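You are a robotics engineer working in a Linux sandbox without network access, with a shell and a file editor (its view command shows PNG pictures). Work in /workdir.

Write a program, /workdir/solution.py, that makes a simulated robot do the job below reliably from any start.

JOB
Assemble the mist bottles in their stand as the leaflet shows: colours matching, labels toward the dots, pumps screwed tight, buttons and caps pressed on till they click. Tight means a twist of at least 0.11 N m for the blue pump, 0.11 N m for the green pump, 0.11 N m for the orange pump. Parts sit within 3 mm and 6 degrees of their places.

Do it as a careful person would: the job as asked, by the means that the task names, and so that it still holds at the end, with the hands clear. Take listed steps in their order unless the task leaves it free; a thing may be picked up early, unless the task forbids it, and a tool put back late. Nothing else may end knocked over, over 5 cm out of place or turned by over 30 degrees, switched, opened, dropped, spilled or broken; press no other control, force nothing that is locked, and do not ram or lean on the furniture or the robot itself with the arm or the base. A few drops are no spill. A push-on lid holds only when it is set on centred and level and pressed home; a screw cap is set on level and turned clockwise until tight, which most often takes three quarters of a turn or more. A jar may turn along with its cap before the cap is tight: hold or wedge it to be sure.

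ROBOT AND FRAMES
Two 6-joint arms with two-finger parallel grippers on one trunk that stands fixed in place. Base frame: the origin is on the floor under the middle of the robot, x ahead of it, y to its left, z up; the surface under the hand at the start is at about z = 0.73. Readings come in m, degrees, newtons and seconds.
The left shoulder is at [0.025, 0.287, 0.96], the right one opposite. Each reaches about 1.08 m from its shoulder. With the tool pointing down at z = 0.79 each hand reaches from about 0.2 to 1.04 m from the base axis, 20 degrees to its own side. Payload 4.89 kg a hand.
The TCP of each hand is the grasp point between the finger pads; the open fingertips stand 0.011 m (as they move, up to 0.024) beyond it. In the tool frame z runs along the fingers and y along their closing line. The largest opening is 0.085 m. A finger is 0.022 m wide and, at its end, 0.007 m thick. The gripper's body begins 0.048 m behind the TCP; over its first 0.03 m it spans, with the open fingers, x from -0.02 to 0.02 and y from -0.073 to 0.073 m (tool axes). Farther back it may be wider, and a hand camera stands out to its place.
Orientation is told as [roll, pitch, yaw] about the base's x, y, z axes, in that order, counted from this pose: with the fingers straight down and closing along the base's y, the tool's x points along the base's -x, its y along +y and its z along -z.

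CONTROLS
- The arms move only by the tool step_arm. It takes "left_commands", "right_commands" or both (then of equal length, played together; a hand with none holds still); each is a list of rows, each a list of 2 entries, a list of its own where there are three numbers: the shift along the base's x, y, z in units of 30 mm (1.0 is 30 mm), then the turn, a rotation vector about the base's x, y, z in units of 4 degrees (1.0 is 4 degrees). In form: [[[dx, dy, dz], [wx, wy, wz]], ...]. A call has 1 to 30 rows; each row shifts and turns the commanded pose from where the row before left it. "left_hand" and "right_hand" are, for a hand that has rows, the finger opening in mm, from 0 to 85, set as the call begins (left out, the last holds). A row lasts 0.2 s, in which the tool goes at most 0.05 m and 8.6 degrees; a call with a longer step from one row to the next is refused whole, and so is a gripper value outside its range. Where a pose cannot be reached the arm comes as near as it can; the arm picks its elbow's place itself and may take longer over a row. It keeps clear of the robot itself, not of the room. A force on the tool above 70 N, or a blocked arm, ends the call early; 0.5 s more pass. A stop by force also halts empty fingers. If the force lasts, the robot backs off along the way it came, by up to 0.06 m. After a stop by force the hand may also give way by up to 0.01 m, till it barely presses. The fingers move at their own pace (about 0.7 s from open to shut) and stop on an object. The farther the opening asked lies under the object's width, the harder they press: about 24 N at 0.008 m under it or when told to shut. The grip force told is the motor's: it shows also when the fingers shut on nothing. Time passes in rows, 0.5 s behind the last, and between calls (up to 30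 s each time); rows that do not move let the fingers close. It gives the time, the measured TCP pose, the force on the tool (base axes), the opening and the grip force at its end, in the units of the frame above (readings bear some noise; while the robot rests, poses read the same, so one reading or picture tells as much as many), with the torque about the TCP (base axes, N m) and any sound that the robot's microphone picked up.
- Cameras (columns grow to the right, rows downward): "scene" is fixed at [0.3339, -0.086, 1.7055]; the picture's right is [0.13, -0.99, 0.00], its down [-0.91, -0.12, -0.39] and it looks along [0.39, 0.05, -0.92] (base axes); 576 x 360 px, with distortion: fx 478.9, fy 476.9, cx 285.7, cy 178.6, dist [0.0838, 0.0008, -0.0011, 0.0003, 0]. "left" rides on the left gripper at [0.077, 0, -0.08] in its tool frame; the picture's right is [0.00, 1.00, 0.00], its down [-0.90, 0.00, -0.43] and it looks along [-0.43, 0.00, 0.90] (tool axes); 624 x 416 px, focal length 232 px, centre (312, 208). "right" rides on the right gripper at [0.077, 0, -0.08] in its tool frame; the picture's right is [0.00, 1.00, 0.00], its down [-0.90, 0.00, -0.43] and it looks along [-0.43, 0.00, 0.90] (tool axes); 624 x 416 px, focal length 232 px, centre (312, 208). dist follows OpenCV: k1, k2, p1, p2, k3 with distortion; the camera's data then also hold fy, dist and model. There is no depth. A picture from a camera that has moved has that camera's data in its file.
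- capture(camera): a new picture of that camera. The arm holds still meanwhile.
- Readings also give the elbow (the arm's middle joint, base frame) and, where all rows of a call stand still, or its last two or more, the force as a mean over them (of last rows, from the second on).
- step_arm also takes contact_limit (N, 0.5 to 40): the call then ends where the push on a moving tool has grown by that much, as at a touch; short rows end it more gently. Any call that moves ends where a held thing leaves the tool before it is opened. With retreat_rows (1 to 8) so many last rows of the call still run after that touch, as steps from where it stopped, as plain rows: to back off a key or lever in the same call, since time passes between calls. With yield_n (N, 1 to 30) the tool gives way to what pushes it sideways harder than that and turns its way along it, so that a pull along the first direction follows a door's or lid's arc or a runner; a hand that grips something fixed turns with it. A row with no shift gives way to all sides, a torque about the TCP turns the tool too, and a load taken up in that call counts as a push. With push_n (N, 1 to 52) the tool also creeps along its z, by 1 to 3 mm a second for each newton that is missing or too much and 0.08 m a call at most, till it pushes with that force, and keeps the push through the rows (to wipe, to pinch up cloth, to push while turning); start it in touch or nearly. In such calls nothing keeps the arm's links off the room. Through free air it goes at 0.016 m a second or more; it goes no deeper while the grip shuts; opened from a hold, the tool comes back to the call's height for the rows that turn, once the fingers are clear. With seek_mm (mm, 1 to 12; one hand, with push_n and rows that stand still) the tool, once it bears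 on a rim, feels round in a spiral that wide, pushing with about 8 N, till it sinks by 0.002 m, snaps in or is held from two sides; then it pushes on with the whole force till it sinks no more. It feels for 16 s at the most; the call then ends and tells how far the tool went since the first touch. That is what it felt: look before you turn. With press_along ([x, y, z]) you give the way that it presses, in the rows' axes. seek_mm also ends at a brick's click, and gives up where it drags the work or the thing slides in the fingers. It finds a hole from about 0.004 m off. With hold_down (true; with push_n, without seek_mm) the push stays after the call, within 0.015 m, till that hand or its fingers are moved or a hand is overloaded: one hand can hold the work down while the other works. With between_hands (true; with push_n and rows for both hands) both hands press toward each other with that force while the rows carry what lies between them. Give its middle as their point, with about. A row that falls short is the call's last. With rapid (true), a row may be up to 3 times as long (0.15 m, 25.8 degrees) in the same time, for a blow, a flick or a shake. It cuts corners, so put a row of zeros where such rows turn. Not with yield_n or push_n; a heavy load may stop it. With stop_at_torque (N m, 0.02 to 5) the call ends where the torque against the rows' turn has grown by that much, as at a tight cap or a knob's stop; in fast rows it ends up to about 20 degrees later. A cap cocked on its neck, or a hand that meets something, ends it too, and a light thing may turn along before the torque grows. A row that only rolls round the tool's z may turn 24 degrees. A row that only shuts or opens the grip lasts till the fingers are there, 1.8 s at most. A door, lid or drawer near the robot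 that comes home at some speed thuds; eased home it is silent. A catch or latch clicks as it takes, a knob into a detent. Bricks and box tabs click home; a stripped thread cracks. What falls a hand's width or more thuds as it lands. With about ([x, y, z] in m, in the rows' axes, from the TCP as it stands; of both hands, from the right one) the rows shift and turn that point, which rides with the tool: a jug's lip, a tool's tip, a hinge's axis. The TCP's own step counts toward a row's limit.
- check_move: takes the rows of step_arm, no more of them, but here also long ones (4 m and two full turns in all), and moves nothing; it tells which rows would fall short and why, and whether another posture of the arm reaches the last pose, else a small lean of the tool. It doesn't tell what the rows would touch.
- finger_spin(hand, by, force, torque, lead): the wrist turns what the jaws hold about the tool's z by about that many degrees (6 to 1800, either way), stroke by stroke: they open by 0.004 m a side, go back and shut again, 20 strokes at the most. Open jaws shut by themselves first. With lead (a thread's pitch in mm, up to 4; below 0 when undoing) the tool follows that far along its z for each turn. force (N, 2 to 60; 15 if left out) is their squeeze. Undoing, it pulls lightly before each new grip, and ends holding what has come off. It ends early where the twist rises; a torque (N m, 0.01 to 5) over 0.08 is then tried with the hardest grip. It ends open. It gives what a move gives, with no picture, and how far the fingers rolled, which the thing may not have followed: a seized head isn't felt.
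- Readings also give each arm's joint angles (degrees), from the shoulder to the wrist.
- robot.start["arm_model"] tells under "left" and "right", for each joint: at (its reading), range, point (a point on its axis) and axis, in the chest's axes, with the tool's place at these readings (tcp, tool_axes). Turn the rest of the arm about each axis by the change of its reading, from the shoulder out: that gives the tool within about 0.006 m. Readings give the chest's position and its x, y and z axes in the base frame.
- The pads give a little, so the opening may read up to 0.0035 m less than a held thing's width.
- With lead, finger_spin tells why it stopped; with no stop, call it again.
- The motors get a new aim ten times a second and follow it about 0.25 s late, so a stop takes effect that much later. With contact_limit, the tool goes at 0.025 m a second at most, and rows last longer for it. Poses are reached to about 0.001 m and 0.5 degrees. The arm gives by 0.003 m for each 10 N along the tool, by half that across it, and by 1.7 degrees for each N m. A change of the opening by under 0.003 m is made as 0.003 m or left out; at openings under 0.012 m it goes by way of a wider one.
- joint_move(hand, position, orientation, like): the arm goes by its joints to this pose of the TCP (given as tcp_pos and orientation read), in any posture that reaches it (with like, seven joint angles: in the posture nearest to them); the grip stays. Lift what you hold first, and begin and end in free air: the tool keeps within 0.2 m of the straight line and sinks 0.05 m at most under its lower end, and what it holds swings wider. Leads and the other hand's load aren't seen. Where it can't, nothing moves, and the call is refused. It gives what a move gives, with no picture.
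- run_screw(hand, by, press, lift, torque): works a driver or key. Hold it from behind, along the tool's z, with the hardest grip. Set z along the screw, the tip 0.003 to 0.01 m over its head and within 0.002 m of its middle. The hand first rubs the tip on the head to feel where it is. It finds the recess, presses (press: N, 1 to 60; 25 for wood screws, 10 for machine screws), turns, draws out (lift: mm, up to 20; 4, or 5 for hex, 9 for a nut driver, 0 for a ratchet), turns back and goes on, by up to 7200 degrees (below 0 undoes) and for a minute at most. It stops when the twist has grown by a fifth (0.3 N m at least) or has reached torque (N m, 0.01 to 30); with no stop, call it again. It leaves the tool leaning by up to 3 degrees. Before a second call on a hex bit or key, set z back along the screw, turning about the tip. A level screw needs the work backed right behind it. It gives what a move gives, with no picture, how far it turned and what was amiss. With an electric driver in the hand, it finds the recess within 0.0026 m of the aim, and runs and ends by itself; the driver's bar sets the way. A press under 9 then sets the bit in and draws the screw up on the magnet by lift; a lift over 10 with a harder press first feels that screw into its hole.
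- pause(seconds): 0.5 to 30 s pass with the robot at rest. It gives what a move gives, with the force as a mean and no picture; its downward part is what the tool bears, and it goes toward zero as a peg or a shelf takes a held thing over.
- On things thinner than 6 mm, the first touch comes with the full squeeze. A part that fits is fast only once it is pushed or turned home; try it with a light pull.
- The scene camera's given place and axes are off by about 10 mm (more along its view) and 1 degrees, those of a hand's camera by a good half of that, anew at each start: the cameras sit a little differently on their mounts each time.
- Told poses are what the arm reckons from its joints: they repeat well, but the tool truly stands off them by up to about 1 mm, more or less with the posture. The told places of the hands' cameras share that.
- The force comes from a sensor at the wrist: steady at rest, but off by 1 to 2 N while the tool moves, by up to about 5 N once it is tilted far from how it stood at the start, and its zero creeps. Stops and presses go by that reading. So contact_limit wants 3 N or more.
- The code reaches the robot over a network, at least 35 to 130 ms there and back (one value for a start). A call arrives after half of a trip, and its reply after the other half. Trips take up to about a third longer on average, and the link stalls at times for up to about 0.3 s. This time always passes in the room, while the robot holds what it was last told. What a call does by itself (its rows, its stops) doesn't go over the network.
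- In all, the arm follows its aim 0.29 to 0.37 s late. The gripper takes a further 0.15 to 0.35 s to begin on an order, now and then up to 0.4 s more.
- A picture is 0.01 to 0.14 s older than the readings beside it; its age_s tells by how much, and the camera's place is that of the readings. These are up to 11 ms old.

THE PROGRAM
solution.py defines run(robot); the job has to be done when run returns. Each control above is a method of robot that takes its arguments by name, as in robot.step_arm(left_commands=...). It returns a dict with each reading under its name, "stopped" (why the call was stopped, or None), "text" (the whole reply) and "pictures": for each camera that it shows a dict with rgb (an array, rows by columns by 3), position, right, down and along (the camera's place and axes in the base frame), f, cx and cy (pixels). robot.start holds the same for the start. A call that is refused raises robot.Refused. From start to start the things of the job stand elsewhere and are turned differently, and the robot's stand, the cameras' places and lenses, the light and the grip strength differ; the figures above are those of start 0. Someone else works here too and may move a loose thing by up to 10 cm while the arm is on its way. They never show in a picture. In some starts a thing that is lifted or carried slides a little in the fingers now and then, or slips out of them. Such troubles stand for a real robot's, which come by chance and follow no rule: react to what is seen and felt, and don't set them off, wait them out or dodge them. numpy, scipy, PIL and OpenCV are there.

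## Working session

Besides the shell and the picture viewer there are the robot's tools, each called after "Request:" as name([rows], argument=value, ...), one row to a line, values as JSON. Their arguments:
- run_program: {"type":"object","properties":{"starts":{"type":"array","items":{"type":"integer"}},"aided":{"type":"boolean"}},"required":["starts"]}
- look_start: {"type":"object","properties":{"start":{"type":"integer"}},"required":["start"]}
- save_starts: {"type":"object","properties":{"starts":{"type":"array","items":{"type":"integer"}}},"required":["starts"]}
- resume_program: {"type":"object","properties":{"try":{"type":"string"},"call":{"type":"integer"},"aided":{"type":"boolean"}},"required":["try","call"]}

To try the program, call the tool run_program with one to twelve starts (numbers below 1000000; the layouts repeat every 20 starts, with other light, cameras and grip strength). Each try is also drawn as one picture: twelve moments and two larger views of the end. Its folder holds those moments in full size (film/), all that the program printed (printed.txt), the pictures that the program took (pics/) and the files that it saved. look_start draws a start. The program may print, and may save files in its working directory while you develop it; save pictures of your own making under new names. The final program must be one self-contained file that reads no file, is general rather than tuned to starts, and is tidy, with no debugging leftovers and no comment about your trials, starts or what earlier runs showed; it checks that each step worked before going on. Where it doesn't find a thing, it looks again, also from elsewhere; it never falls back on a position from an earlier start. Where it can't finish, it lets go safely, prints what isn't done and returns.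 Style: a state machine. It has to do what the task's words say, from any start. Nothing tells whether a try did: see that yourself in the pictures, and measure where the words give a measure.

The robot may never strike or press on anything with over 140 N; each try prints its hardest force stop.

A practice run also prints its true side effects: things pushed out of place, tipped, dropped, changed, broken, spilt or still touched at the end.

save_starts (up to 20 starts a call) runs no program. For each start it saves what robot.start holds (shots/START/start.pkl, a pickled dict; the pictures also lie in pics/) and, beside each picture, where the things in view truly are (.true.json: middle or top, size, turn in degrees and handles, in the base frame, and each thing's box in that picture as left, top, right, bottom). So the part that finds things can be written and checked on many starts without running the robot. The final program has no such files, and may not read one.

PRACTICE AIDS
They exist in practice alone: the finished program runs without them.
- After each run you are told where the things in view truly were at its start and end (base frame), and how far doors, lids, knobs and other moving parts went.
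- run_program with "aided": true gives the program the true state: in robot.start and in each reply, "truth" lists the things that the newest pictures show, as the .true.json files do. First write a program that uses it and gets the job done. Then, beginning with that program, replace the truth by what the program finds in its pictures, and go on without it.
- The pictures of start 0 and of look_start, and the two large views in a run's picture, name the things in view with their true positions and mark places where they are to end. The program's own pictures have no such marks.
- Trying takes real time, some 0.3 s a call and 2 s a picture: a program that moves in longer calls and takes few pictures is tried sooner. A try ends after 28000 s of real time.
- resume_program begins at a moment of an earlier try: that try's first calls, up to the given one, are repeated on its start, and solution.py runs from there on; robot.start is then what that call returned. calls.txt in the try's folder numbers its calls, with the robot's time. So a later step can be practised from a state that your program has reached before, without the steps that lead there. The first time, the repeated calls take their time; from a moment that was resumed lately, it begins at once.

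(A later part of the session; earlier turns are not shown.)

```bash
cd /workdir/dev; cat src/10_head.py src/20_geometry.py src/30_things.py
```

```text
"""Assemble three mist bottles in their stand: bottles, then pumps, buttons and caps.

Lengths are in mm and angles in degrees. Poses are 4 x 4 matrices in the base frame. A box is the
4 x 4 matrix that maps the cube from -1 to 1 onto it.
"""
import copy
import enum
import itertools
from collections import namedtuple

import cv2
import numpy as np
from scipy.ndimage import gaussian_filter, uniform_filter1d
from scipy.spatial.transform import Rotation


class Setback(Exception):
    """A step did not work out."""


# ---------------------------------------------------------------------------------------- geometry

X, Y, Z = np.eye(3)
ORIGIN = np.zeros(3)
CUBE = np.array(list(itertools.product((-1.0, 1.0), repeat=3)))
NO_BOXES = np.zeros((0, 4, 4))
inv = np.linalg.inv


def length(vectors):
    return np.linalg.norm(vectors, axis=-1)


def unit(vectors):
    return vectors / np.maximum(length(vectors), 1e-9)[..., None]


def ramp(value, low, high):
    return np.clip((value - low) / (high - low), 0, 1)


def frame(position, rotation=np.eye(3)):
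    position = np.asarray(position, float)
    pose = np.zeros(np.broadcast_shapes(position.shape[:-1], rotation.shape[:-2]) + (4, 4))
    pose[..., :3, :3], pose[..., :3, 3], pose[..., 3, 3] = rotation, position, 1
    return pose


def shift(x, y, z):
    return frame(np.stack(np.broadcast_arrays(x, y, z), -1))


def turn(axis, degrees):
    vectors = np.radians(degrees)[..., None] * axis
    matrices = Rotation.from_rotvec(vectors.reshape(-1, 3)).as_matrix()
    return frame(ORIGIN, matrices.reshape(vectors.shape + (3,)))


def place(pose):
    return pose[..., :3, 3]


def axis(pose, index=2):
    return pose[..., :3, index]


def heading(pose):
    return np.degrees(np.arctan2(pose[..., 1, 0], pose[..., 0, 0]))


def slant(pose):
    """How far a pose's z axis leans from straight up."""
    return np.degrees(np.arccos(np.clip(pose[..., 2, 2], -1, 1)))


def angle_between(a, b):
    trace = (a[..., :3, :3] * b[..., :3, :3]).sum((-1, -2))
    return np.degrees(np.arccos(np.clip((trace - 1) / 2, -1, 1)))


def carry(pose, points):
    return points @ np.swapaxes(pose[..., :3, :3], -1, -2) + pose[..., None, :3, 3]


def twisted(pose, twist):
    """The pose, shifted by twist[:3] and turned about its own origin by twist[3:]."""
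    rotation = Rotation.from_rotvec(twist[3:], degrees=True).as_matrix()
    return frame(place(pose) + twist[:3], rotation @ pose[:3, :3])


def tool_pose(position, yaw=0.0, pitch=0.0, roll=0.0):
    return frame(position) @ turn(Z, yaw) @ turn(Y, pitch) @ turn(X, roll) @ turn(Y, 180.0)


def box(x, y, z):
    """A box from its three ranges; a single number stands for a range from -it to it."""
    low, high = np.array([(-r, r) if np.isscalar(r) else sorted(r) for r in (x, y, z)], float).T
    return frame((low + high) / 2, np.diag((high - low) / 2))


def beam(start, end, across, half_width):
    """Boxes that run from start to end and stand out beyond both by their half width."""
    along = unit(end - start)
    sides = [across * half_width, np.cross(along, across) * half_width]
    return frame((start + end) / 2, np.stack(sides + [(end - start) / 2 + along * half_width], -1))


def corners(boxes):
    return carry(boxes, CUBE).reshape(-1, 3)


def clearance(bodies, obstacles, far=40.0):
    """The least gap, up to far, between each body (a stack of boxes) and the obstacles."""
    gaps = np.full(len(bodies), far)
    reach_b = np.abs(obstacles[:, :3, :3]).sum(-1)
    for first in range(0, len(bodies), 200):
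        chunk = bodies[first:first + 200]
        reach_a = np.abs(chunk[..., :3, :3]).sum(-1)
        apart = np.abs(place(chunk)[:, :, None] - place(obstacles)) - reach_a[:, :, None] - reach_b
        body, piece, other = np.nonzero(apart.max(-1) < far)
        a, b = chunk[body, piece], obstacles[other]
        edges_a, edges_b = (unit(np.swapaxes(m[:, :3, :3], 1, 2)) for m in (a, b))
        crossed = np.cross(edges_a[:, :, None], edges_b[:, None]).reshape(-1, 9, 3)
        normals = np.concatenate([edges_a, edges_b, unit(crossed + 1e-6 * edges_b[:, 2:])], 1)
        gap = np.abs(normals @ (place(a) - place(b))[..., None])[..., 0]
        gap -= np.abs(normals @ a[:, :3, :3]).sum(-1) + np.abs(normals @ b[:, :3, :3]).sum(-1)
        np.minimum.at(gaps, first + body, gap.max(-1, initial=-far))
    return gaps


def hidden(eyes, points, boxes):
    """Whether a box lies on the line from each eye to its point."""
    inverse = inv(boxes)
    start = np.einsum("bij,...j->...bi", inverse[:, :3, :3], eyes) + place(inverse)
    step = np.einsum("bij,...j->...bi", inverse[:, :3, :3], points - eyes) + 1e-12
    one, two = (-1 - start) / step, (1 - start) / step
    enter, leave = np.minimum(one, two).max(-1), np.maximum(one, two).min(-1)
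    return ((enter < leave) & (enter < 0.995) & (leave > 0)).any(-1)


# -------------------------------------------------------------------------------------- the things

COLOURS = ("blue", "green", "orange")
TABLE_Z = 730.0

# The board's frame lies in the middle of its top.
BOARD_HALF = np.array([160.0, 330.0])
BOARD_THICKNESS = 12.0
TABLE = box((-450, 400), 900, (-60, -BOARD_THICKNESS))
BOARD = box(BOARD_HALF[0], BOARD_HALF[1], (-BOARD_THICKNESS, 0))
RACK = shift(85, -225, 0) @ np.array([box(16, 83, (80, 88)),
                                      box(16, (75, 83), (0, 80)), box(16, (-83, -75), (0, 80))])
LEAFLET = np.array([shift(170, 0, -BOARD_THICKNESS) @ turn(Y, 27.0) @ box((0, 60), 212, (0, 302)),
                    box((400, 500), 900, (-60, 700))])
UNKNOWN_SPACE = box((-380, 200), 520, (0, 124))

# The stand's frame lies in the middle of its top, with the dots toward -x.
STAND_HALF = np.array([38.0, 98.0])
STAND_HEIGHT = 36.0
STAND = box(STAND_HALF[0], STAND_HALF[1], (-STAND_HEIGHT, 0))
SLOTS = (-62.0, 0.0, 62.0)
POCKET_X, POCKET_HALF = 6.0, 18.05
DOT_X, DOT_RADIUS = -25.0, 8.0

LABEL_SPAN = (-8.6, 29.5)     # along a bottle
TIGHT_TORQUE = 0.22
THREAD_LEAD, THREAD_TRAVEL = 3.0, 6.0
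CLICK_FORCE = 20.0
MAX_ATTEMPTS = 16


def ring(radius, z, count=24):
    angles = np.arange(count) * 2 * np.pi / count
    return np.c_[radius * np.cos(angles), radius * np.sin(angles), np.full(count, float(z))]


def barrel(radius, bottom, top, chamfer):
    return np.r_[ring(radius, bottom), ring(radius, top - chamfer), ring(radius - chamfer, top)]


def rounded_block(half, rounding, half_length):
    edge = ring(rounding, 0, 12) @ turn(Z, 15.0)[:3, :3]
    edge += np.sign(edge) * (half - rounding)
    return np.r_[edge - half_length * Z, edge + half_length * Z]


class Kind:
    """A kind of part. Its frame lies in the middle of the body that the fingers take, z up as
    assembled and a bottle's label toward -x.

    pieces: half width, bottom and top of the body and of what is on it
    hulls: corner points of the convex solids that show its colour
    areas: the least and the greatest area of their outline
    seat: height of the frame over the stand's top when assembled
    entry: height over the seat at which the part is clear of what takes it
    grip: the point on the axis that the pads take, and how far the fingertips reach beyond it
    bore: radius of the hole in its lower end
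    """

    def __init__(self, name, pieces, hulls, areas, seat, entry, grip, bore=None, square=False):
        self.name, self.hulls, self.areas, self.seat = name, hulls, areas, seat
        self.entry, self.grip, self.bore, self.square = entry, grip, bore, square
        self.radius, _, self.half_length = pieces[0]
        self.boxes = np.array([box(half, half, (low, high)) for half, low, high in pieces])
        self.points = np.concatenate(hulls)


BOTTLE = Kind("bottle", [(17.5, -46, 46), (10, 46, 60)],
              [rounded_block(17.4, 2.5, 46), barrel(9.3, 46, 60, 0.3)], (1225, 4900),
              seat=18.0, entry=28.0, grip=(33.0, 9.5), square=True)
PUMP = Kind("pump", [(12.8, -9, 9), (8.75, 9, 18), (2.5, 18, 26), (1.5, -89, -9)],
            [barrel(12.7, -9, 9, 0.8), barrel(8.2, 9, 18, 0.8)], (500, 750),
            seat=73.5, entry=94.0, grip=(0.0, 7.0))
BUTTON = Kind("button", [(7, -7, 7)], [barrel(6.9, -7, 7, 0.7)], (154, 250),
              seat=99.0, entry=8.0, grip=(0.0, 4.5), bore=2.7)
CAP = Kind("cap", [(11, -14.5, 14.5)], [barrel(10.9, -14.4, 14.4, 1.1)], (380, 740),
           seat=97.0, entry=24.0, grip=(0.0, 7.0), bore=8.75)
KINDS = (BOTTLE, PUMP, BUTTON, CAP)


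class Part:
    def __init__(self, kind, colour):
        self.kind, self.colour = kind, colour
        self.name = f"{colour} {kind.name}"
        self.pose = None          # None while it is held or its place is unknown
        self.last_place = None
        self.held = False
        self.mounted = False      # on its column of the stand
        self.done = False
        self.inspected = False
        self.attempts = 0


class World:
    """What is known of the board, the stand and the parts."""

    def __init__(self):
        self.board = None
        self.stand = None
        self.slots = {}
        self.parts = [Part(kind, colour) for kind in KINDS for colour in COLOURS]

    def missing(self):
        return [part for part in self.parts
                if part.pose is None and not part.held and part.attempts < MAX_ATTEMPTS]

    def due(self, kind):
        """The parts of a kind that are still to be done and have something to go on."""
        unready = {part.colour for part in self.parts
                   if KINDS.index(part.kind) < KINDS.index(kind) and not part.done}
        return [part for part in self.parts if part.kind is kind and not part.done
                and part.colour not in unready and part.attempts < MAX_ATTEMPTS]

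    def seat(self, part):
        rise = THREAD_TRAVEL if part.kind is PUMP and not part.done else 0.0
        return self.stand @ shift(POCKET_X, self.slots[part.colour], part.kind.seat + rise)

    def set_stand(self, pose):
        self.stand = pose
        for part in self.parts:
            if part.mounted:
                part.pose = self.seat(part)

    def floor(self):
        return self.board @ np.array([TABLE, BOARD])

    def fixtures(self):
        stand = NO_BOXES if self.stand is None else self.stand @ STAND[None]
        return np.concatenate([self.board @ RACK, self.board @ LEAFLET, stand])

    def part_boxes(self, without=()):
        return np.concatenate([NO_BOXES] + [part.pose @ part.kind.boxes for part in self.parts
                                            if part.pose is not None and part not in without])

    def things(self, without=()):
        return np.concatenate([self.fixtures(), self.part_boxes(without)])

    def hazards(self):
        """All that stands on the floor; while a bottle is missing, all the room it might take."""
        unknown = [self.board @ UNKNOWN_SPACE] * any(part.kind is BOTTLE for part in self.missing())
        return np.array([*self.things(), *unknown])

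    def column(self, part):
        """The stand and the mounted parts that a part goes on."""
        others = [other for other in self.parts
                  if other is part or other.colour != part.colour or not other.mounted]
        return np.concatenate([self.stand @ STAND[None], self.part_boxes(others)])

    def beneath(self, part):
        """The things that lie straight under a part's middle."""
        things = self.things([part])
        local = carry(inv(things), place(part.pose)[None])[:, 0]
        return things[(np.abs(local[:, :2]) < 1).all(1) & (local[:, 2] > 1)]

    def height(self, points):
        """The height of the board or the table under each point."""
        local = carry(inv(self.board), np.atleast_2d(points))
        on_board = (np.abs(local[:, :2]) <= BOARD_HALF).all(1)
        return self.board[2, 3] - np.where(on_board, 0.0, BOARD_THICKNESS)

    def same_colour(self, part):
        """Corner points of the other known things in the colour of a part."""
        hulls = [carry(other.pose, hull) for other in self.parts for hull in other.kind.hulls
                 if other is not part and other.colour == part.colour and other.pose is not None]
        dot = self.stand @ shift(DOT_X, self.slots[part.colour], 0)
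        return hulls + [carry(dot, ring(DOT_RADIUS, 0))]
```

```bash
cd /workdir/dev; cat src/80_job.py
```

```text
# ----------------------------------------------------------------------------------------- the job

State = enum.Enum("State", "FIND_BOARD CALIBRATE SURVEY CHOOSE LOOK PLAN PICK SET_DOWN FIT SCREW "
                           "INSPECT RECOVER FINISH")

LOOKOUTS = ((480, 250, 1060), (600, 200, 1080), (380, 330, 1080))
PARKING = (400, 450, 1030)
# Yaw, pitch and roll of the tool, and how far to the side of the picture the stand is.
CALIBRATION_VIEWS = ((0, -25, 0, 0.45), (0, 25, 0, -0.45), (75, 0, -20, 0.3), (-80, -25, 0, -0.5),
                     (-100, 20, 20, 0.5), (-160, -15, 0, 0))
BRACING_FORCE = 15.0
MAX_SETBACKS = 60


def sameness(ways, target, views):
    """How much each direction from a target repeats those of some views."""
    return sum(2 * np.exp((ways @ unit(view.eye - target) - 1) / 0.35) for view in views)


class Job:
    """The state machine. Each state is a method that does its step and names the next state."""

    def __init__(self, robot):
        self.robot = robot
        self.world = World()
        self.arms = [Arm(robot, "left"), Arm(robot, "right")]
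        self.arm = self.arms[0]       # the one at work
        self.views = []               # the pictures since a part was last moved
        self.close_views = []         # those of them that were taken for the part at hand
        self.part = None
        self.aside = False            # whether it is only to be moved out of the way
        self.plan_made = None
        self.origin = None            # its pose when it was taken
        self.lookouts = list(LOOKOUTS)
        self.setbacks = 0

    # ---- moving

    def other(self, arm):
        return self.arms[arm is self.arms[0]]

    def planner(self, arm=None):
        arm = arm or self.arm
        return Planner(self.world, arm, self.other(arm))

    def go(self, goal, opening=None, arm=None, settle=0):
        """Travel to a pose; the jaws narrow before the way and widen after it."""
        arm = arm or self.arm
        narrow = opening if opening is not None and opening < arm.opening - 3 else None
        stops = self.planner(arm).route(goal, narrow or arm.opening)
        if stops is None:
            raise Setback(f"the {arm.name} arm finds no free way")
        arm.move(*stops, opening=narrow, settle=settle)
        if opening is not None and opening > arm.opening + 1:
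            arm.set_jaws(opening)

    def park(self, arm):
        goal = tool_pose(np.multiply(PARKING, (1, arm.side, 1)))
        if length(place(arm.aim) - place(goal)) > 20:
            self.go(goal, arm=arm)

    def use(self, arm):
        self.park(self.other(arm))
        self.arm = arm

    def arm_near(self, point):
        return self.arm if abs(point[1]) < 60 else self.arms[int(point[1] < 0)]

    def let_go(self, pose):
        """Open the jaws and back off along the fingers; the part stays in the given pose."""
        arm, part = self.arm, self.part
        arm.set_jaws(self.plan_made.width + PLAY)
        arm.load, part.held, part.pose, part.last_place = None, False, pose, place(pose)
        self.views, self.close_views = [], []
        arm.way_out = arm.aim @ shift(0, 0, -APPROACH)
        arm.back_off()

    # ---- seeing

    def snap(self, arm=None):
        """Take a picture; it also tells just where the tool stands."""
        arm = arm or self.arm
        picture = self.robot.capture(camera=arm.name)["pictures"][arm.name]
        screens = np.concatenate([self.planner(arm).other_arm(), arm.aim @ arm.load_boxes()])
        view = View(arm, picture, screens)
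        arm.bias += 0.2 * (place(arm.measured()) - place(view.tool))
        arm.aim = view.tool
        self.views = self.views[-24:] + [view]
        return view

    def look_at(self, points, distances, cost, without=(), opening=40.0):
        opening = None if self.arm.load else min(self.arm.opening, opening)
        planner = self.planner()
        width = opening or self.arm.opening
        for tool in planner.viewpoints(points, distances, cost, width, without)[:12]:
            if planner.route(tool, width):
                self.go(tool, opening, settle=2)
                return self.snap()
        raise Setback("there is no viewpoint")

    def review(self):
        """Forget loose parts whose places are seen empty, and look for the unknown ones."""
        world = self.world
        for part in world.parts:
            if part.pose is not None and not part.mounted:
                if Finder(world, part, self.views[-1:]).is_gone(part.pose):
                    part.pose = None
        for kinds, colour in itertools.product(([BOTTLE], [PUMP, CAP, BUTTON]), COLOURS):
            finds = {part: Finder(world, part, self.views).search() for part in world.missing()
                     if part.kind in kinds and part.colour == colour}
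            taken = []
            for part in sorted(finds, key=lambda part: -finds[part][0]):
                pose = finds[part][1]
                if pose is not None and any(length(place(pose) - other) < 60 for other in taken):
                    pose = Finder(world, part, self.views).search()[1]
                if pose is not None:
                    part.pose, part.last_place = pose, place(pose)
                    taken.append(place(pose))

    def follow_stand(self, view):
        """Measure the stand anew; if it has been moved, look for it."""
        world = self.world
        stand, backing = fit_stand([view], world.stand, world.part_boxes())
        earlier = []
        while backing < 0.5:
            if len(earlier) == 4:
                raise Setback("the stand is not to be found")
            target = place(world.stand)
            view = self.look_at(carry(world.stand, ring(40, 0, 6)), (330, 380), lambda ways:
                                3 * (1 - ways @ unit(Z - 0.6 * X)) + sameness(ways, target, earlier),
                                world.parts)
            earlier.append(view)
            found = find_stand(view, world.stand[2, 3])[0]
            if found is not None:
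                riders = [part.pose @ part.kind.boxes for part in world.parts if part.mounted]
                riders = found @ inv(world.stand) @ np.concatenate([NO_BOXES] + riders)
                stand, backing = fit_stand([view], found, riders)
        world.set_stand(stand)

    def check_grip(self):
        if abs(self.arm.jaw_gap() - self.plan_made.width + 1) > 3.8:
            raise Setback(f"the {self.part.name} is not in the hand")

    def sight_load(self, view, hold):
        """How the part seems to sit between the pads: along x and z, and turned about y."""
        x, y, z = view.tool[:3, :3].T
        freedom = np.array([(*(3 * x), 0, 0, 0), (*(3 * z), 0, 0, 0), (0, 0, 0, *(5 * y))])
        finder = Finder(self.world, self.part, [view.unscreened()])
        pose, backing = refine(view.tool @ hold, freedom, finder.measure, (10, 6, 3, 2, 2))
        return inv(view.tool) @ pose, backing

    def follow_load(self, view):
        """Notice whether the part has slid in the fingers."""
        arm = self.arm
        self.check_grip()
        seen, backing = self.sight_load(view, arm.seen_hold)
        across = length(np.cross(place(seen - arm.seen_hold), unit(place(seen) - place(CAMERA))))
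        dev_note("load", place(seen - arm.seen_hold), angle_between(seen, arm.seen_hold), across, backing)
        if backing > BORNE_OUT and (across > 1.0 or angle_between(seen, arm.seen_hold) > 5):
            print(f"The {self.part.name} has slid in the fingers.")
            arm.hold, arm.seen_hold = seen @ inv(arm.seen_hold) @ arm.hold, seen

    def hover(self, target, rise):
        """Bring the part to wait above a target, which is asked for anew after each picture."""
        arm = self.arm
        for _ in range(5):
            self.go(shift(0, 0, rise) @ target() @ inv(arm.hold), settle=2)
            view = self.snap()
            self.follow_load(view)
            if self.plan_made.direct:
                self.follow_stand(view)
            above = shift(0, 0, rise) @ target() @ inv(arm.hold)
            if length(place(above) - place(arm.aim)) < 4 and angle_between(above, arm.aim) < 3:
                return above
        raise Setback(f"the {self.part.name} does not come to rest over its place")

    # ---- the states

    def find_board(self):
        if not self.lookouts:
            print("The board and the stand were not found.")
            return State.FINISH
        lookout, self.views = self.lookouts.pop(0), []
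        for arm in self.arms:
            arm.move(shift(0, 0, max(0, 1000 - arm.aim[2, 3])) @ arm.aim,
                     tool_pose(np.multiply(lookout, (1, arm.side, 1))), settle=2)
            self.snap(arm)
        self.world.board = find_board(self.views)
        if self.world.board is None:
            return State.FIND_BOARD
        for view in self.views:
            view.arm.board_colour = board_colour(view, self.world.board)
        fits = [find_stand(view, self.world.board[2, 3] + STAND_HEIGHT) for view in self.views]
        stand, backing = max(fits, key=lambda fit: fit[1])
        if backing < 0.35:
            return State.FIND_BOARD
        self.world.stand = stand
        return State.CALIBRATE

    def calibrate(self):
        """Find out from views of the stand how each camera sits on its hand."""
        world = self.world
        for arm in self.arms:
            self.use(arm)
            for yaw, pitch, roll, aside in CALIBRATION_VIEWS:
                attitude = tool_pose(ORIGIN, yaw * arm.side, pitch, roll * arm.side)
                sight = unit(np.array([aside * arm.side, -0.3, 1]))
                spots = carry(attitude @ CAMERA, np.arange(180, 380, 15)[:, None] * sight)
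                tools = frame(place(world.stand) - spots) @ attitude
                tools = tools[arm.reaches(tools)]
                tools = tools[clearance(arm.body(tools), self.planner().obstacles()) > 12]
                if len(tools) and self.planner().route(tools[0], arm.opening):
                    self.go(tools[0], settle=2)
                    self.snap()
            views = [view for view in self.views if view.arm is arm]
            stand, backing = calibrate(arm, views, world.stand)
            dev_note("calibrated", len(views), backing, place(stand), heading(stand), place(arm.mount))
            if backing < 0.4 or len(views) < 4:
                arm.mount = np.eye(4)
                return State.FIND_BOARD
            if arm is self.arms[0]:
                world.stand = stand
            elif length(place(world.stand) - place(stand)) < 6:
                arm.offset = arm.offset + place(world.stand) - place(stand)
        world.slots = read_dots(self.views, world.stand)
        world.board[2, 3] = world.stand[2, 3] - STAND_HEIGHT
        world.board = fit_board(self.views, world.board, world.fixtures())[0]
        self.review()
        return State.SURVEY

    def survey(self):
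        """Look wherever a missing part may lie unseen, the likeliest places first."""
        world = self.world
        grid = place(shift(*np.mgrid[-330:211:20, -470:471:20], 0))
        cells = carry(world.board, grid)
        cells[..., 2] = world.height(cells.reshape(-1, 3)).reshape(grid.shape[:2]) + 7
        odds = np.exp(-length((np.abs(grid[..., :2]) - BOARD_HALF).clip(0)) / 150)
        odds[hidden(cells + 60 * Z, cells, world.fixtures()[len(RACK):])] = 0
        for _ in range(12):
            if not world.missing():
                break
            chance = odds * sum(1 if part.last_place is None else
                                0.05 + np.exp(-(length((cells - part.last_place)[..., :2]) / 130) ** 2)
                                for part in world.missing())
            for view in self.views:
                chance *= 1 - 0.8 * view.sees(cells, world.things()) * ramp(
                    length(cells - view.eye), 480, 330)
            best = np.unravel_index((chance * gaussian_filter(chance, 3)).argmax(), chance.shape)
            target = cells[best]
            odds[length(cells - target) < 30] *= 0.3
            self.use(self.arm_near(target))
            earlier = [view for view in self.views if view.sees(target[None], world.things())[0]]
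            try:
                self.look_at(target + ring(6, 0, 4), (270, 330), lambda ways: 2 * (1 - ways[:, 2])
                             + sameness(ways, target, earlier), opening=FULL_OPENING)
            except Setback:
                odds[length(cells - target) < 60] = 0
            self.review()
        for part in world.missing():
            print(f"The {part.name} was not found.")
            part.attempts += MAX_ATTEMPTS // 3 + 1
        return State.CHOOSE

    def choose(self):
        """Take up the next part in the leaflet's order."""
        world = self.world
        self.close_views, self.aside = [], False
        for kind in KINDS:
            due = world.due(kind)
            if any(part.pose is None for part in due):
                return State.SURVEY
            if due:
                self.part = min(due, key=lambda part: (
                    part.attempts, length(place(part.pose) - place(world.stand) + 150 * X)))
                return State.SCREW if self.part.mounted else State.LOOK
            if any(part.kind is kind and part.done and not part.inspected for part in world.parts):
                return State.INSPECT
        return State.FINISH

    def look(self):
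        """Measure the part from close by, and see where its label or its hole is."""
        world, part = self.world, self.part
        if not self.close_views:
            self.use(self.arm_near(place(part.pose)))
        unseen = Finder(world, part, self.close_views).orient(part.pose)[2]

        def cost(ways):
            return (((np.degrees(np.arcsin(ways[:, 2])) - 48) / 25) ** 2
                    + sameness(ways, place(part.pose), self.close_views)
                    - 2 * ramp(ways @ unseen.T, 0.2, 0.6).sum(1))

        distances = (170, 210) if part.kind is BOTTLE else (120, 150, 190)
        view = self.look_at(carry(part.pose, part.kind.points[::4]), distances, cost, [part])
        self.close_views.append(view)
        finder = Finder(world, part, self.close_views)
        if Finder(world, part, [view]).is_gone(part.pose):
            return self.lose_sight([part])
        pose, backing = finder.fit(place(part.pose), SLIDE_AND_RISE)
        pose, sure, _ = finder.orient(pose)
        if len(self.close_views) > 1:
            pose, backing = refine(pose, SLIDE_AND_RISE, finder.measure, (2,))
        dev_note("look", place(pose), slant(pose), backing, sure)
        if backing > BORNE_OUT:
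            part.pose, part.last_place = pose, place(pose)
        if len(self.close_views) < (2 if backing > WELL_BORNE_OUT and sure > 0.8 else 4):
            return State.LOOK
        if backing > BORNE_OUT:
            return State.PLAN
        return self.lose_sight([other for other in world.parts
                                if other.colour == part.colour and not other.mounted])

    def lose_sight(self, parts):
        print(f"The {self.part.name} is not where it was seen.")
        self.part.attempts += 1
        for part in parts:
            part.pose = None
        self.views = self.views[-1:]
        self.review()
        return State.CHOOSE

    def plan(self):
        """Choose a grasp; where there is none, try the other arm, and then make room."""
        world, part = self.world, self.part
        part.attempts += 1
        for arm in (self.arm, self.other(self.arm)):
            planner = self.planner(arm)
            planner.brush = np.clip(3.0 * (part.attempts - 1), 0, 9)
            if arm is not self.arm:
                self.use(arm)
            self.plan_made = planner.plan(part, self.aside)
            if self.plan_made:
                return State.PICK
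        print(f"There is no room to take the {part.name}.")
        near = [other for other in world.parts if other is not part and not other.mounted
                and other.pose is not None and other.kind is not PUMP
                and length(place(other.pose) - place(part.pose)) < 90]
        if part.attempts > 3 and near and not self.aside:
            self.part = min(near, key=lambda other: length(place(other.pose) - place(part.pose))
                            + 20 * other.attempts)
            self.close_views, self.aside = [], True
            return State.LOOK
        return State.CHOOSE

    def pick(self):
        arm, part, plan = self.arm, self.part, self.plan_made
        self.go(part.pose @ inv(plan.hold) @ shift(0, 0, -APPROACH), plan.width + PLAY, settle=2)
        pose, backing = Finder(self.world, part, [self.snap()]).follow(part.pose)
        dev_note("before", place(pose) - place(part.pose), angle_between(pose, part.pose), backing)
        if backing is not None and (backing < BORNE_OUT or length(place(pose - part.pose)) > 4):
            print(f"The {part.name} has moved.")
            self.close_views = []
            return State.LOOK
        part.pose, goal = pose, pose @ inv(plan.hold)
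        arm.way_out = goal @ shift(0, 0, -APPROACH)
        arm.move(goal @ shift(0, 0, -APPROACH + 12))
        left = arm.feel(goal)
        if left > 2.5:
            raise Setback(f"the fingers met something on their way to the {part.name}")
        if left:
            arm.move(arm.aim @ shift(0, 0, -0.7))
        arm.set_jaws(plan.width - SQUEEZE)
        self.check_grip()
        view = self.snap()
        arm.load, arm.hold, self.origin = part, plan.hold.copy(), pose
        arm.hold[[0, 2], 3] = place(inv(view.tool) @ pose)[[0, 2]]
        part.held, part.pose, self.views = True, None, []
        arm.seen_hold, backing = self.sight_load(view, arm.hold)
        dev_note("taken", place(arm.seen_hold - arm.hold), angle_between(arm.seen_hold, arm.hold), backing, arm.jaw_gap())
        arm.way_out = arm.aim @ shift(0, 0, -plan.draw)
        arm.back_off()
        self.check_grip()
        return State.FIT if plan.direct else State.SET_DOWN

    def set_down(self):
        """Stand or lay the part on a free spot; failing that, put it back where it was."""
        arm, part, rise = self.arm, self.part, 2 * HOVER
        self.plan_made = self.plan_made._replace(direct=False)
        self.follow_load(self.snap())
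        target = self.planner().resting_place(part, arm.hold, self.plan_made.width)
        if target is None:
            target, rise = self.origin, self.plan_made.draw
        arm.way_out = above = self.hover(lambda: target, rise)
        arm.move(above)
        left = arm.feel(shift(0, 0, -rise - 3) @ above, step=2.5)
        dev_note("set down", left)
        if left > 9:
            raise Setback(f"the {part.name} met something on its way down")
        self.let_go(arm.aim @ arm.hold)
        return State.CHOOSE if self.aside or part.attempts >= MAX_ATTEMPTS else State.LOOK

    def fit(self):
        """Lower the part onto its seat, and press a button or a cap till it clicks."""
        world, arm, part, kind = self.world, self.arm, self.part, self.part.kind
        end = self.planner().seat_tool(part, arm.hold, self.plan_made.width)
        if end is None:
            print(f"The {part.name} cannot be seated as it is held.")
            return State.SET_DOWN
        spin = inv(world.seat(part)) @ end[0] @ arm.hold
        rise = kind.entry + HOVER
        arm.way_out = above = self.hover(lambda: world.seat(part) @ spin, rise)
        arm.move(above, settle=1)
        dev_aim(self)
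        arm.clicked, goal = False, shift(0, 0, -rise - 2) @ above
        left = arm.feel(shift(0, 0, 22) @ goal) if rise > 40 else 0
        left = left + 22 if left else arm.feel(goal, step=2.0)
        dev_note("lowered", left, arm.read("contact_force"), arm.clicked)
        if left > 5.5:
            arm.push(8.0, seek_mm=4)
            dev_note("sought", arm.reply["text"][:300])
            left = arm.feel(frame((*place(arm.aim)[:2], goal[2, 3]), goal[:3, :3]), step=2.0)
            dev_note("lowered", left, arm.read("contact_force"), arm.clicked)
        if left > 5.5:
            raise Setback(f"the {part.name} does not go in")
        if kind.bore and not arm.clicked:
            arm.push(CLICK_FORCE)
            if not arm.clicked:
                raise Setback(f"the {part.name} does not click")
        self.check_grip()
        part.mounted, part.done = True, kind is not PUMP
        if kind is PUMP and slant(arm.aim) > 178:
            arm.load, part.held, part.pose = None, False, world.seat(part)
            return State.SCREW
        self.let_go(world.seat(part))
        return State.CHOOSE

    def screw(self):
        """One hand holds the stand down while the other turns the pump until it is tight."""
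        world, arm, part = self.world, self.arm, self.part
        part.attempts += 1
        width = 2 * PUMP.radius
        if arm.way_out is None:
            hold = inv(tool_pose(Z * (fingertip(width) - PUMP.grip[1])))
            above = shift(0, 0, APPROACH) @ world.seat(part) @ inv(hold)
            self.use(arm)
            self.go(above, width + PLAY, settle=2)
            self.follow_stand(self.snap())
            self.go(shift(0, 0, APPROACH) @ world.seat(part) @ inv(hold))
            arm.way_out = arm.aim
            if arm.feel(world.seat(part) @ inv(hold)) > 2.5:
                raise Setback(f"the fingers met something on their way to the {part.name}")
        helper = self.other(arm)
        self.brace(helper)
        rolled, tight = arm.screw(1080, torque=TIGHT_TORQUE)
        dev_note("screwed", rolled, tight)
        if not tight:
            rolled, tight = arm.screw(360, torque=TIGHT_TORQUE)
        if not tight:
            raise Setback(f"the {part.name} does not get tight")
        part.done = True
        part.pose = world.seat(part)
        arm.set_jaws(width + PLAY)
        arm.way_out = arm.aim @ shift(0, 0, -APPROACH)
        arm.back_off()
        helper.back_off()
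        self.views = []
        return State.CHOOSE

    def brace(self, helper):
        planner = self.planner(helper)
        for tool in planner.bracing_tools()[:10]:
            above = shift(0, 0, 12) @ tool
            outside = shift(0, 0, 25) @ tool @ shift(0, 0, -APPROACH)
            if planner.route(outside, BRACING_OPENING):
                self.go(outside, BRACING_OPENING, helper)
                helper.way_out = outside
                helper.move(above)
                left = helper.feel(shift(0, 0, -6) @ tool, step=2.5)
                dev_note("braced", left)
                if not 0 < left < 11:
                    raise Setback("the fingers do not meet the stand's top")
                helper.push(BRACING_FORCE, hold_down=True)
                return
        raise Setback("there is no room to hold the stand")

    def inspect(self):
        """See from the front that the topmost parts sit right; take up again any that doesn't."""
        world = self.world
        self.use(self.arm)
        mounted = [part for part in world.parts if part.mounted]
        front = world.stand[:3, :3] @ unit(np.array([-0.85, 0, 0.5]))
        view = self.look_at(np.array([place(part.pose) for part in mounted]), (220, 270),
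                            lambda ways: 12 * (1 - ways @ front), mounted)
        self.follow_stand(view)
        for part in mounted:
            if part.done and not part.inspected:
                finder = Finder(world, part, self.views[-1:])
                pose, backing = finder.follow(part.pose, rise=6.0)
                label = finder.mark(view, finder.faces(pose)[0]) if part.kind is BOTTLE else 1
                dev_note("inspect", part.name, place(pose - part.pose), backing, label)
                part.inspected = True
        return State.CHOOSE

    def recover(self):
        """Get the hands clear after a setback, and go on from what is then the case."""
        part = self.part
        if part:
            part.attempts += 1
        for arm in self.arms:
            if arm.load and arm.jaw_gap() < self.plan_made.width - 4.8:
                arm.load, part.held, part.last_place = None, False, place(arm.measured())
                self.views = []
            if arm.way_out is not None and arm is self.arm and not arm.load:
                arm.set_jaws(self.plan_made.width + PLAY)
            arm.back_off()
        if self.arm.load:
            retry = self.plan_made.direct and part.attempts < MAX_ATTEMPTS
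            return State.FIT if retry and (part.kind is PUMP or part.attempts % 3) else State.SET_DOWN
        return State.CHOOSE if self.world.slots else State.FIND_BOARD

    def finish(self):
        undone = [part.name for part in self.world.parts if not part.done]
        print("Not done: " + ", ".join(undone) if undone else "All three bottles are assembled.")
        if self.world.slots:
            for arm in (self.arm, self.other(self.arm)):
                self.park(arm)
```

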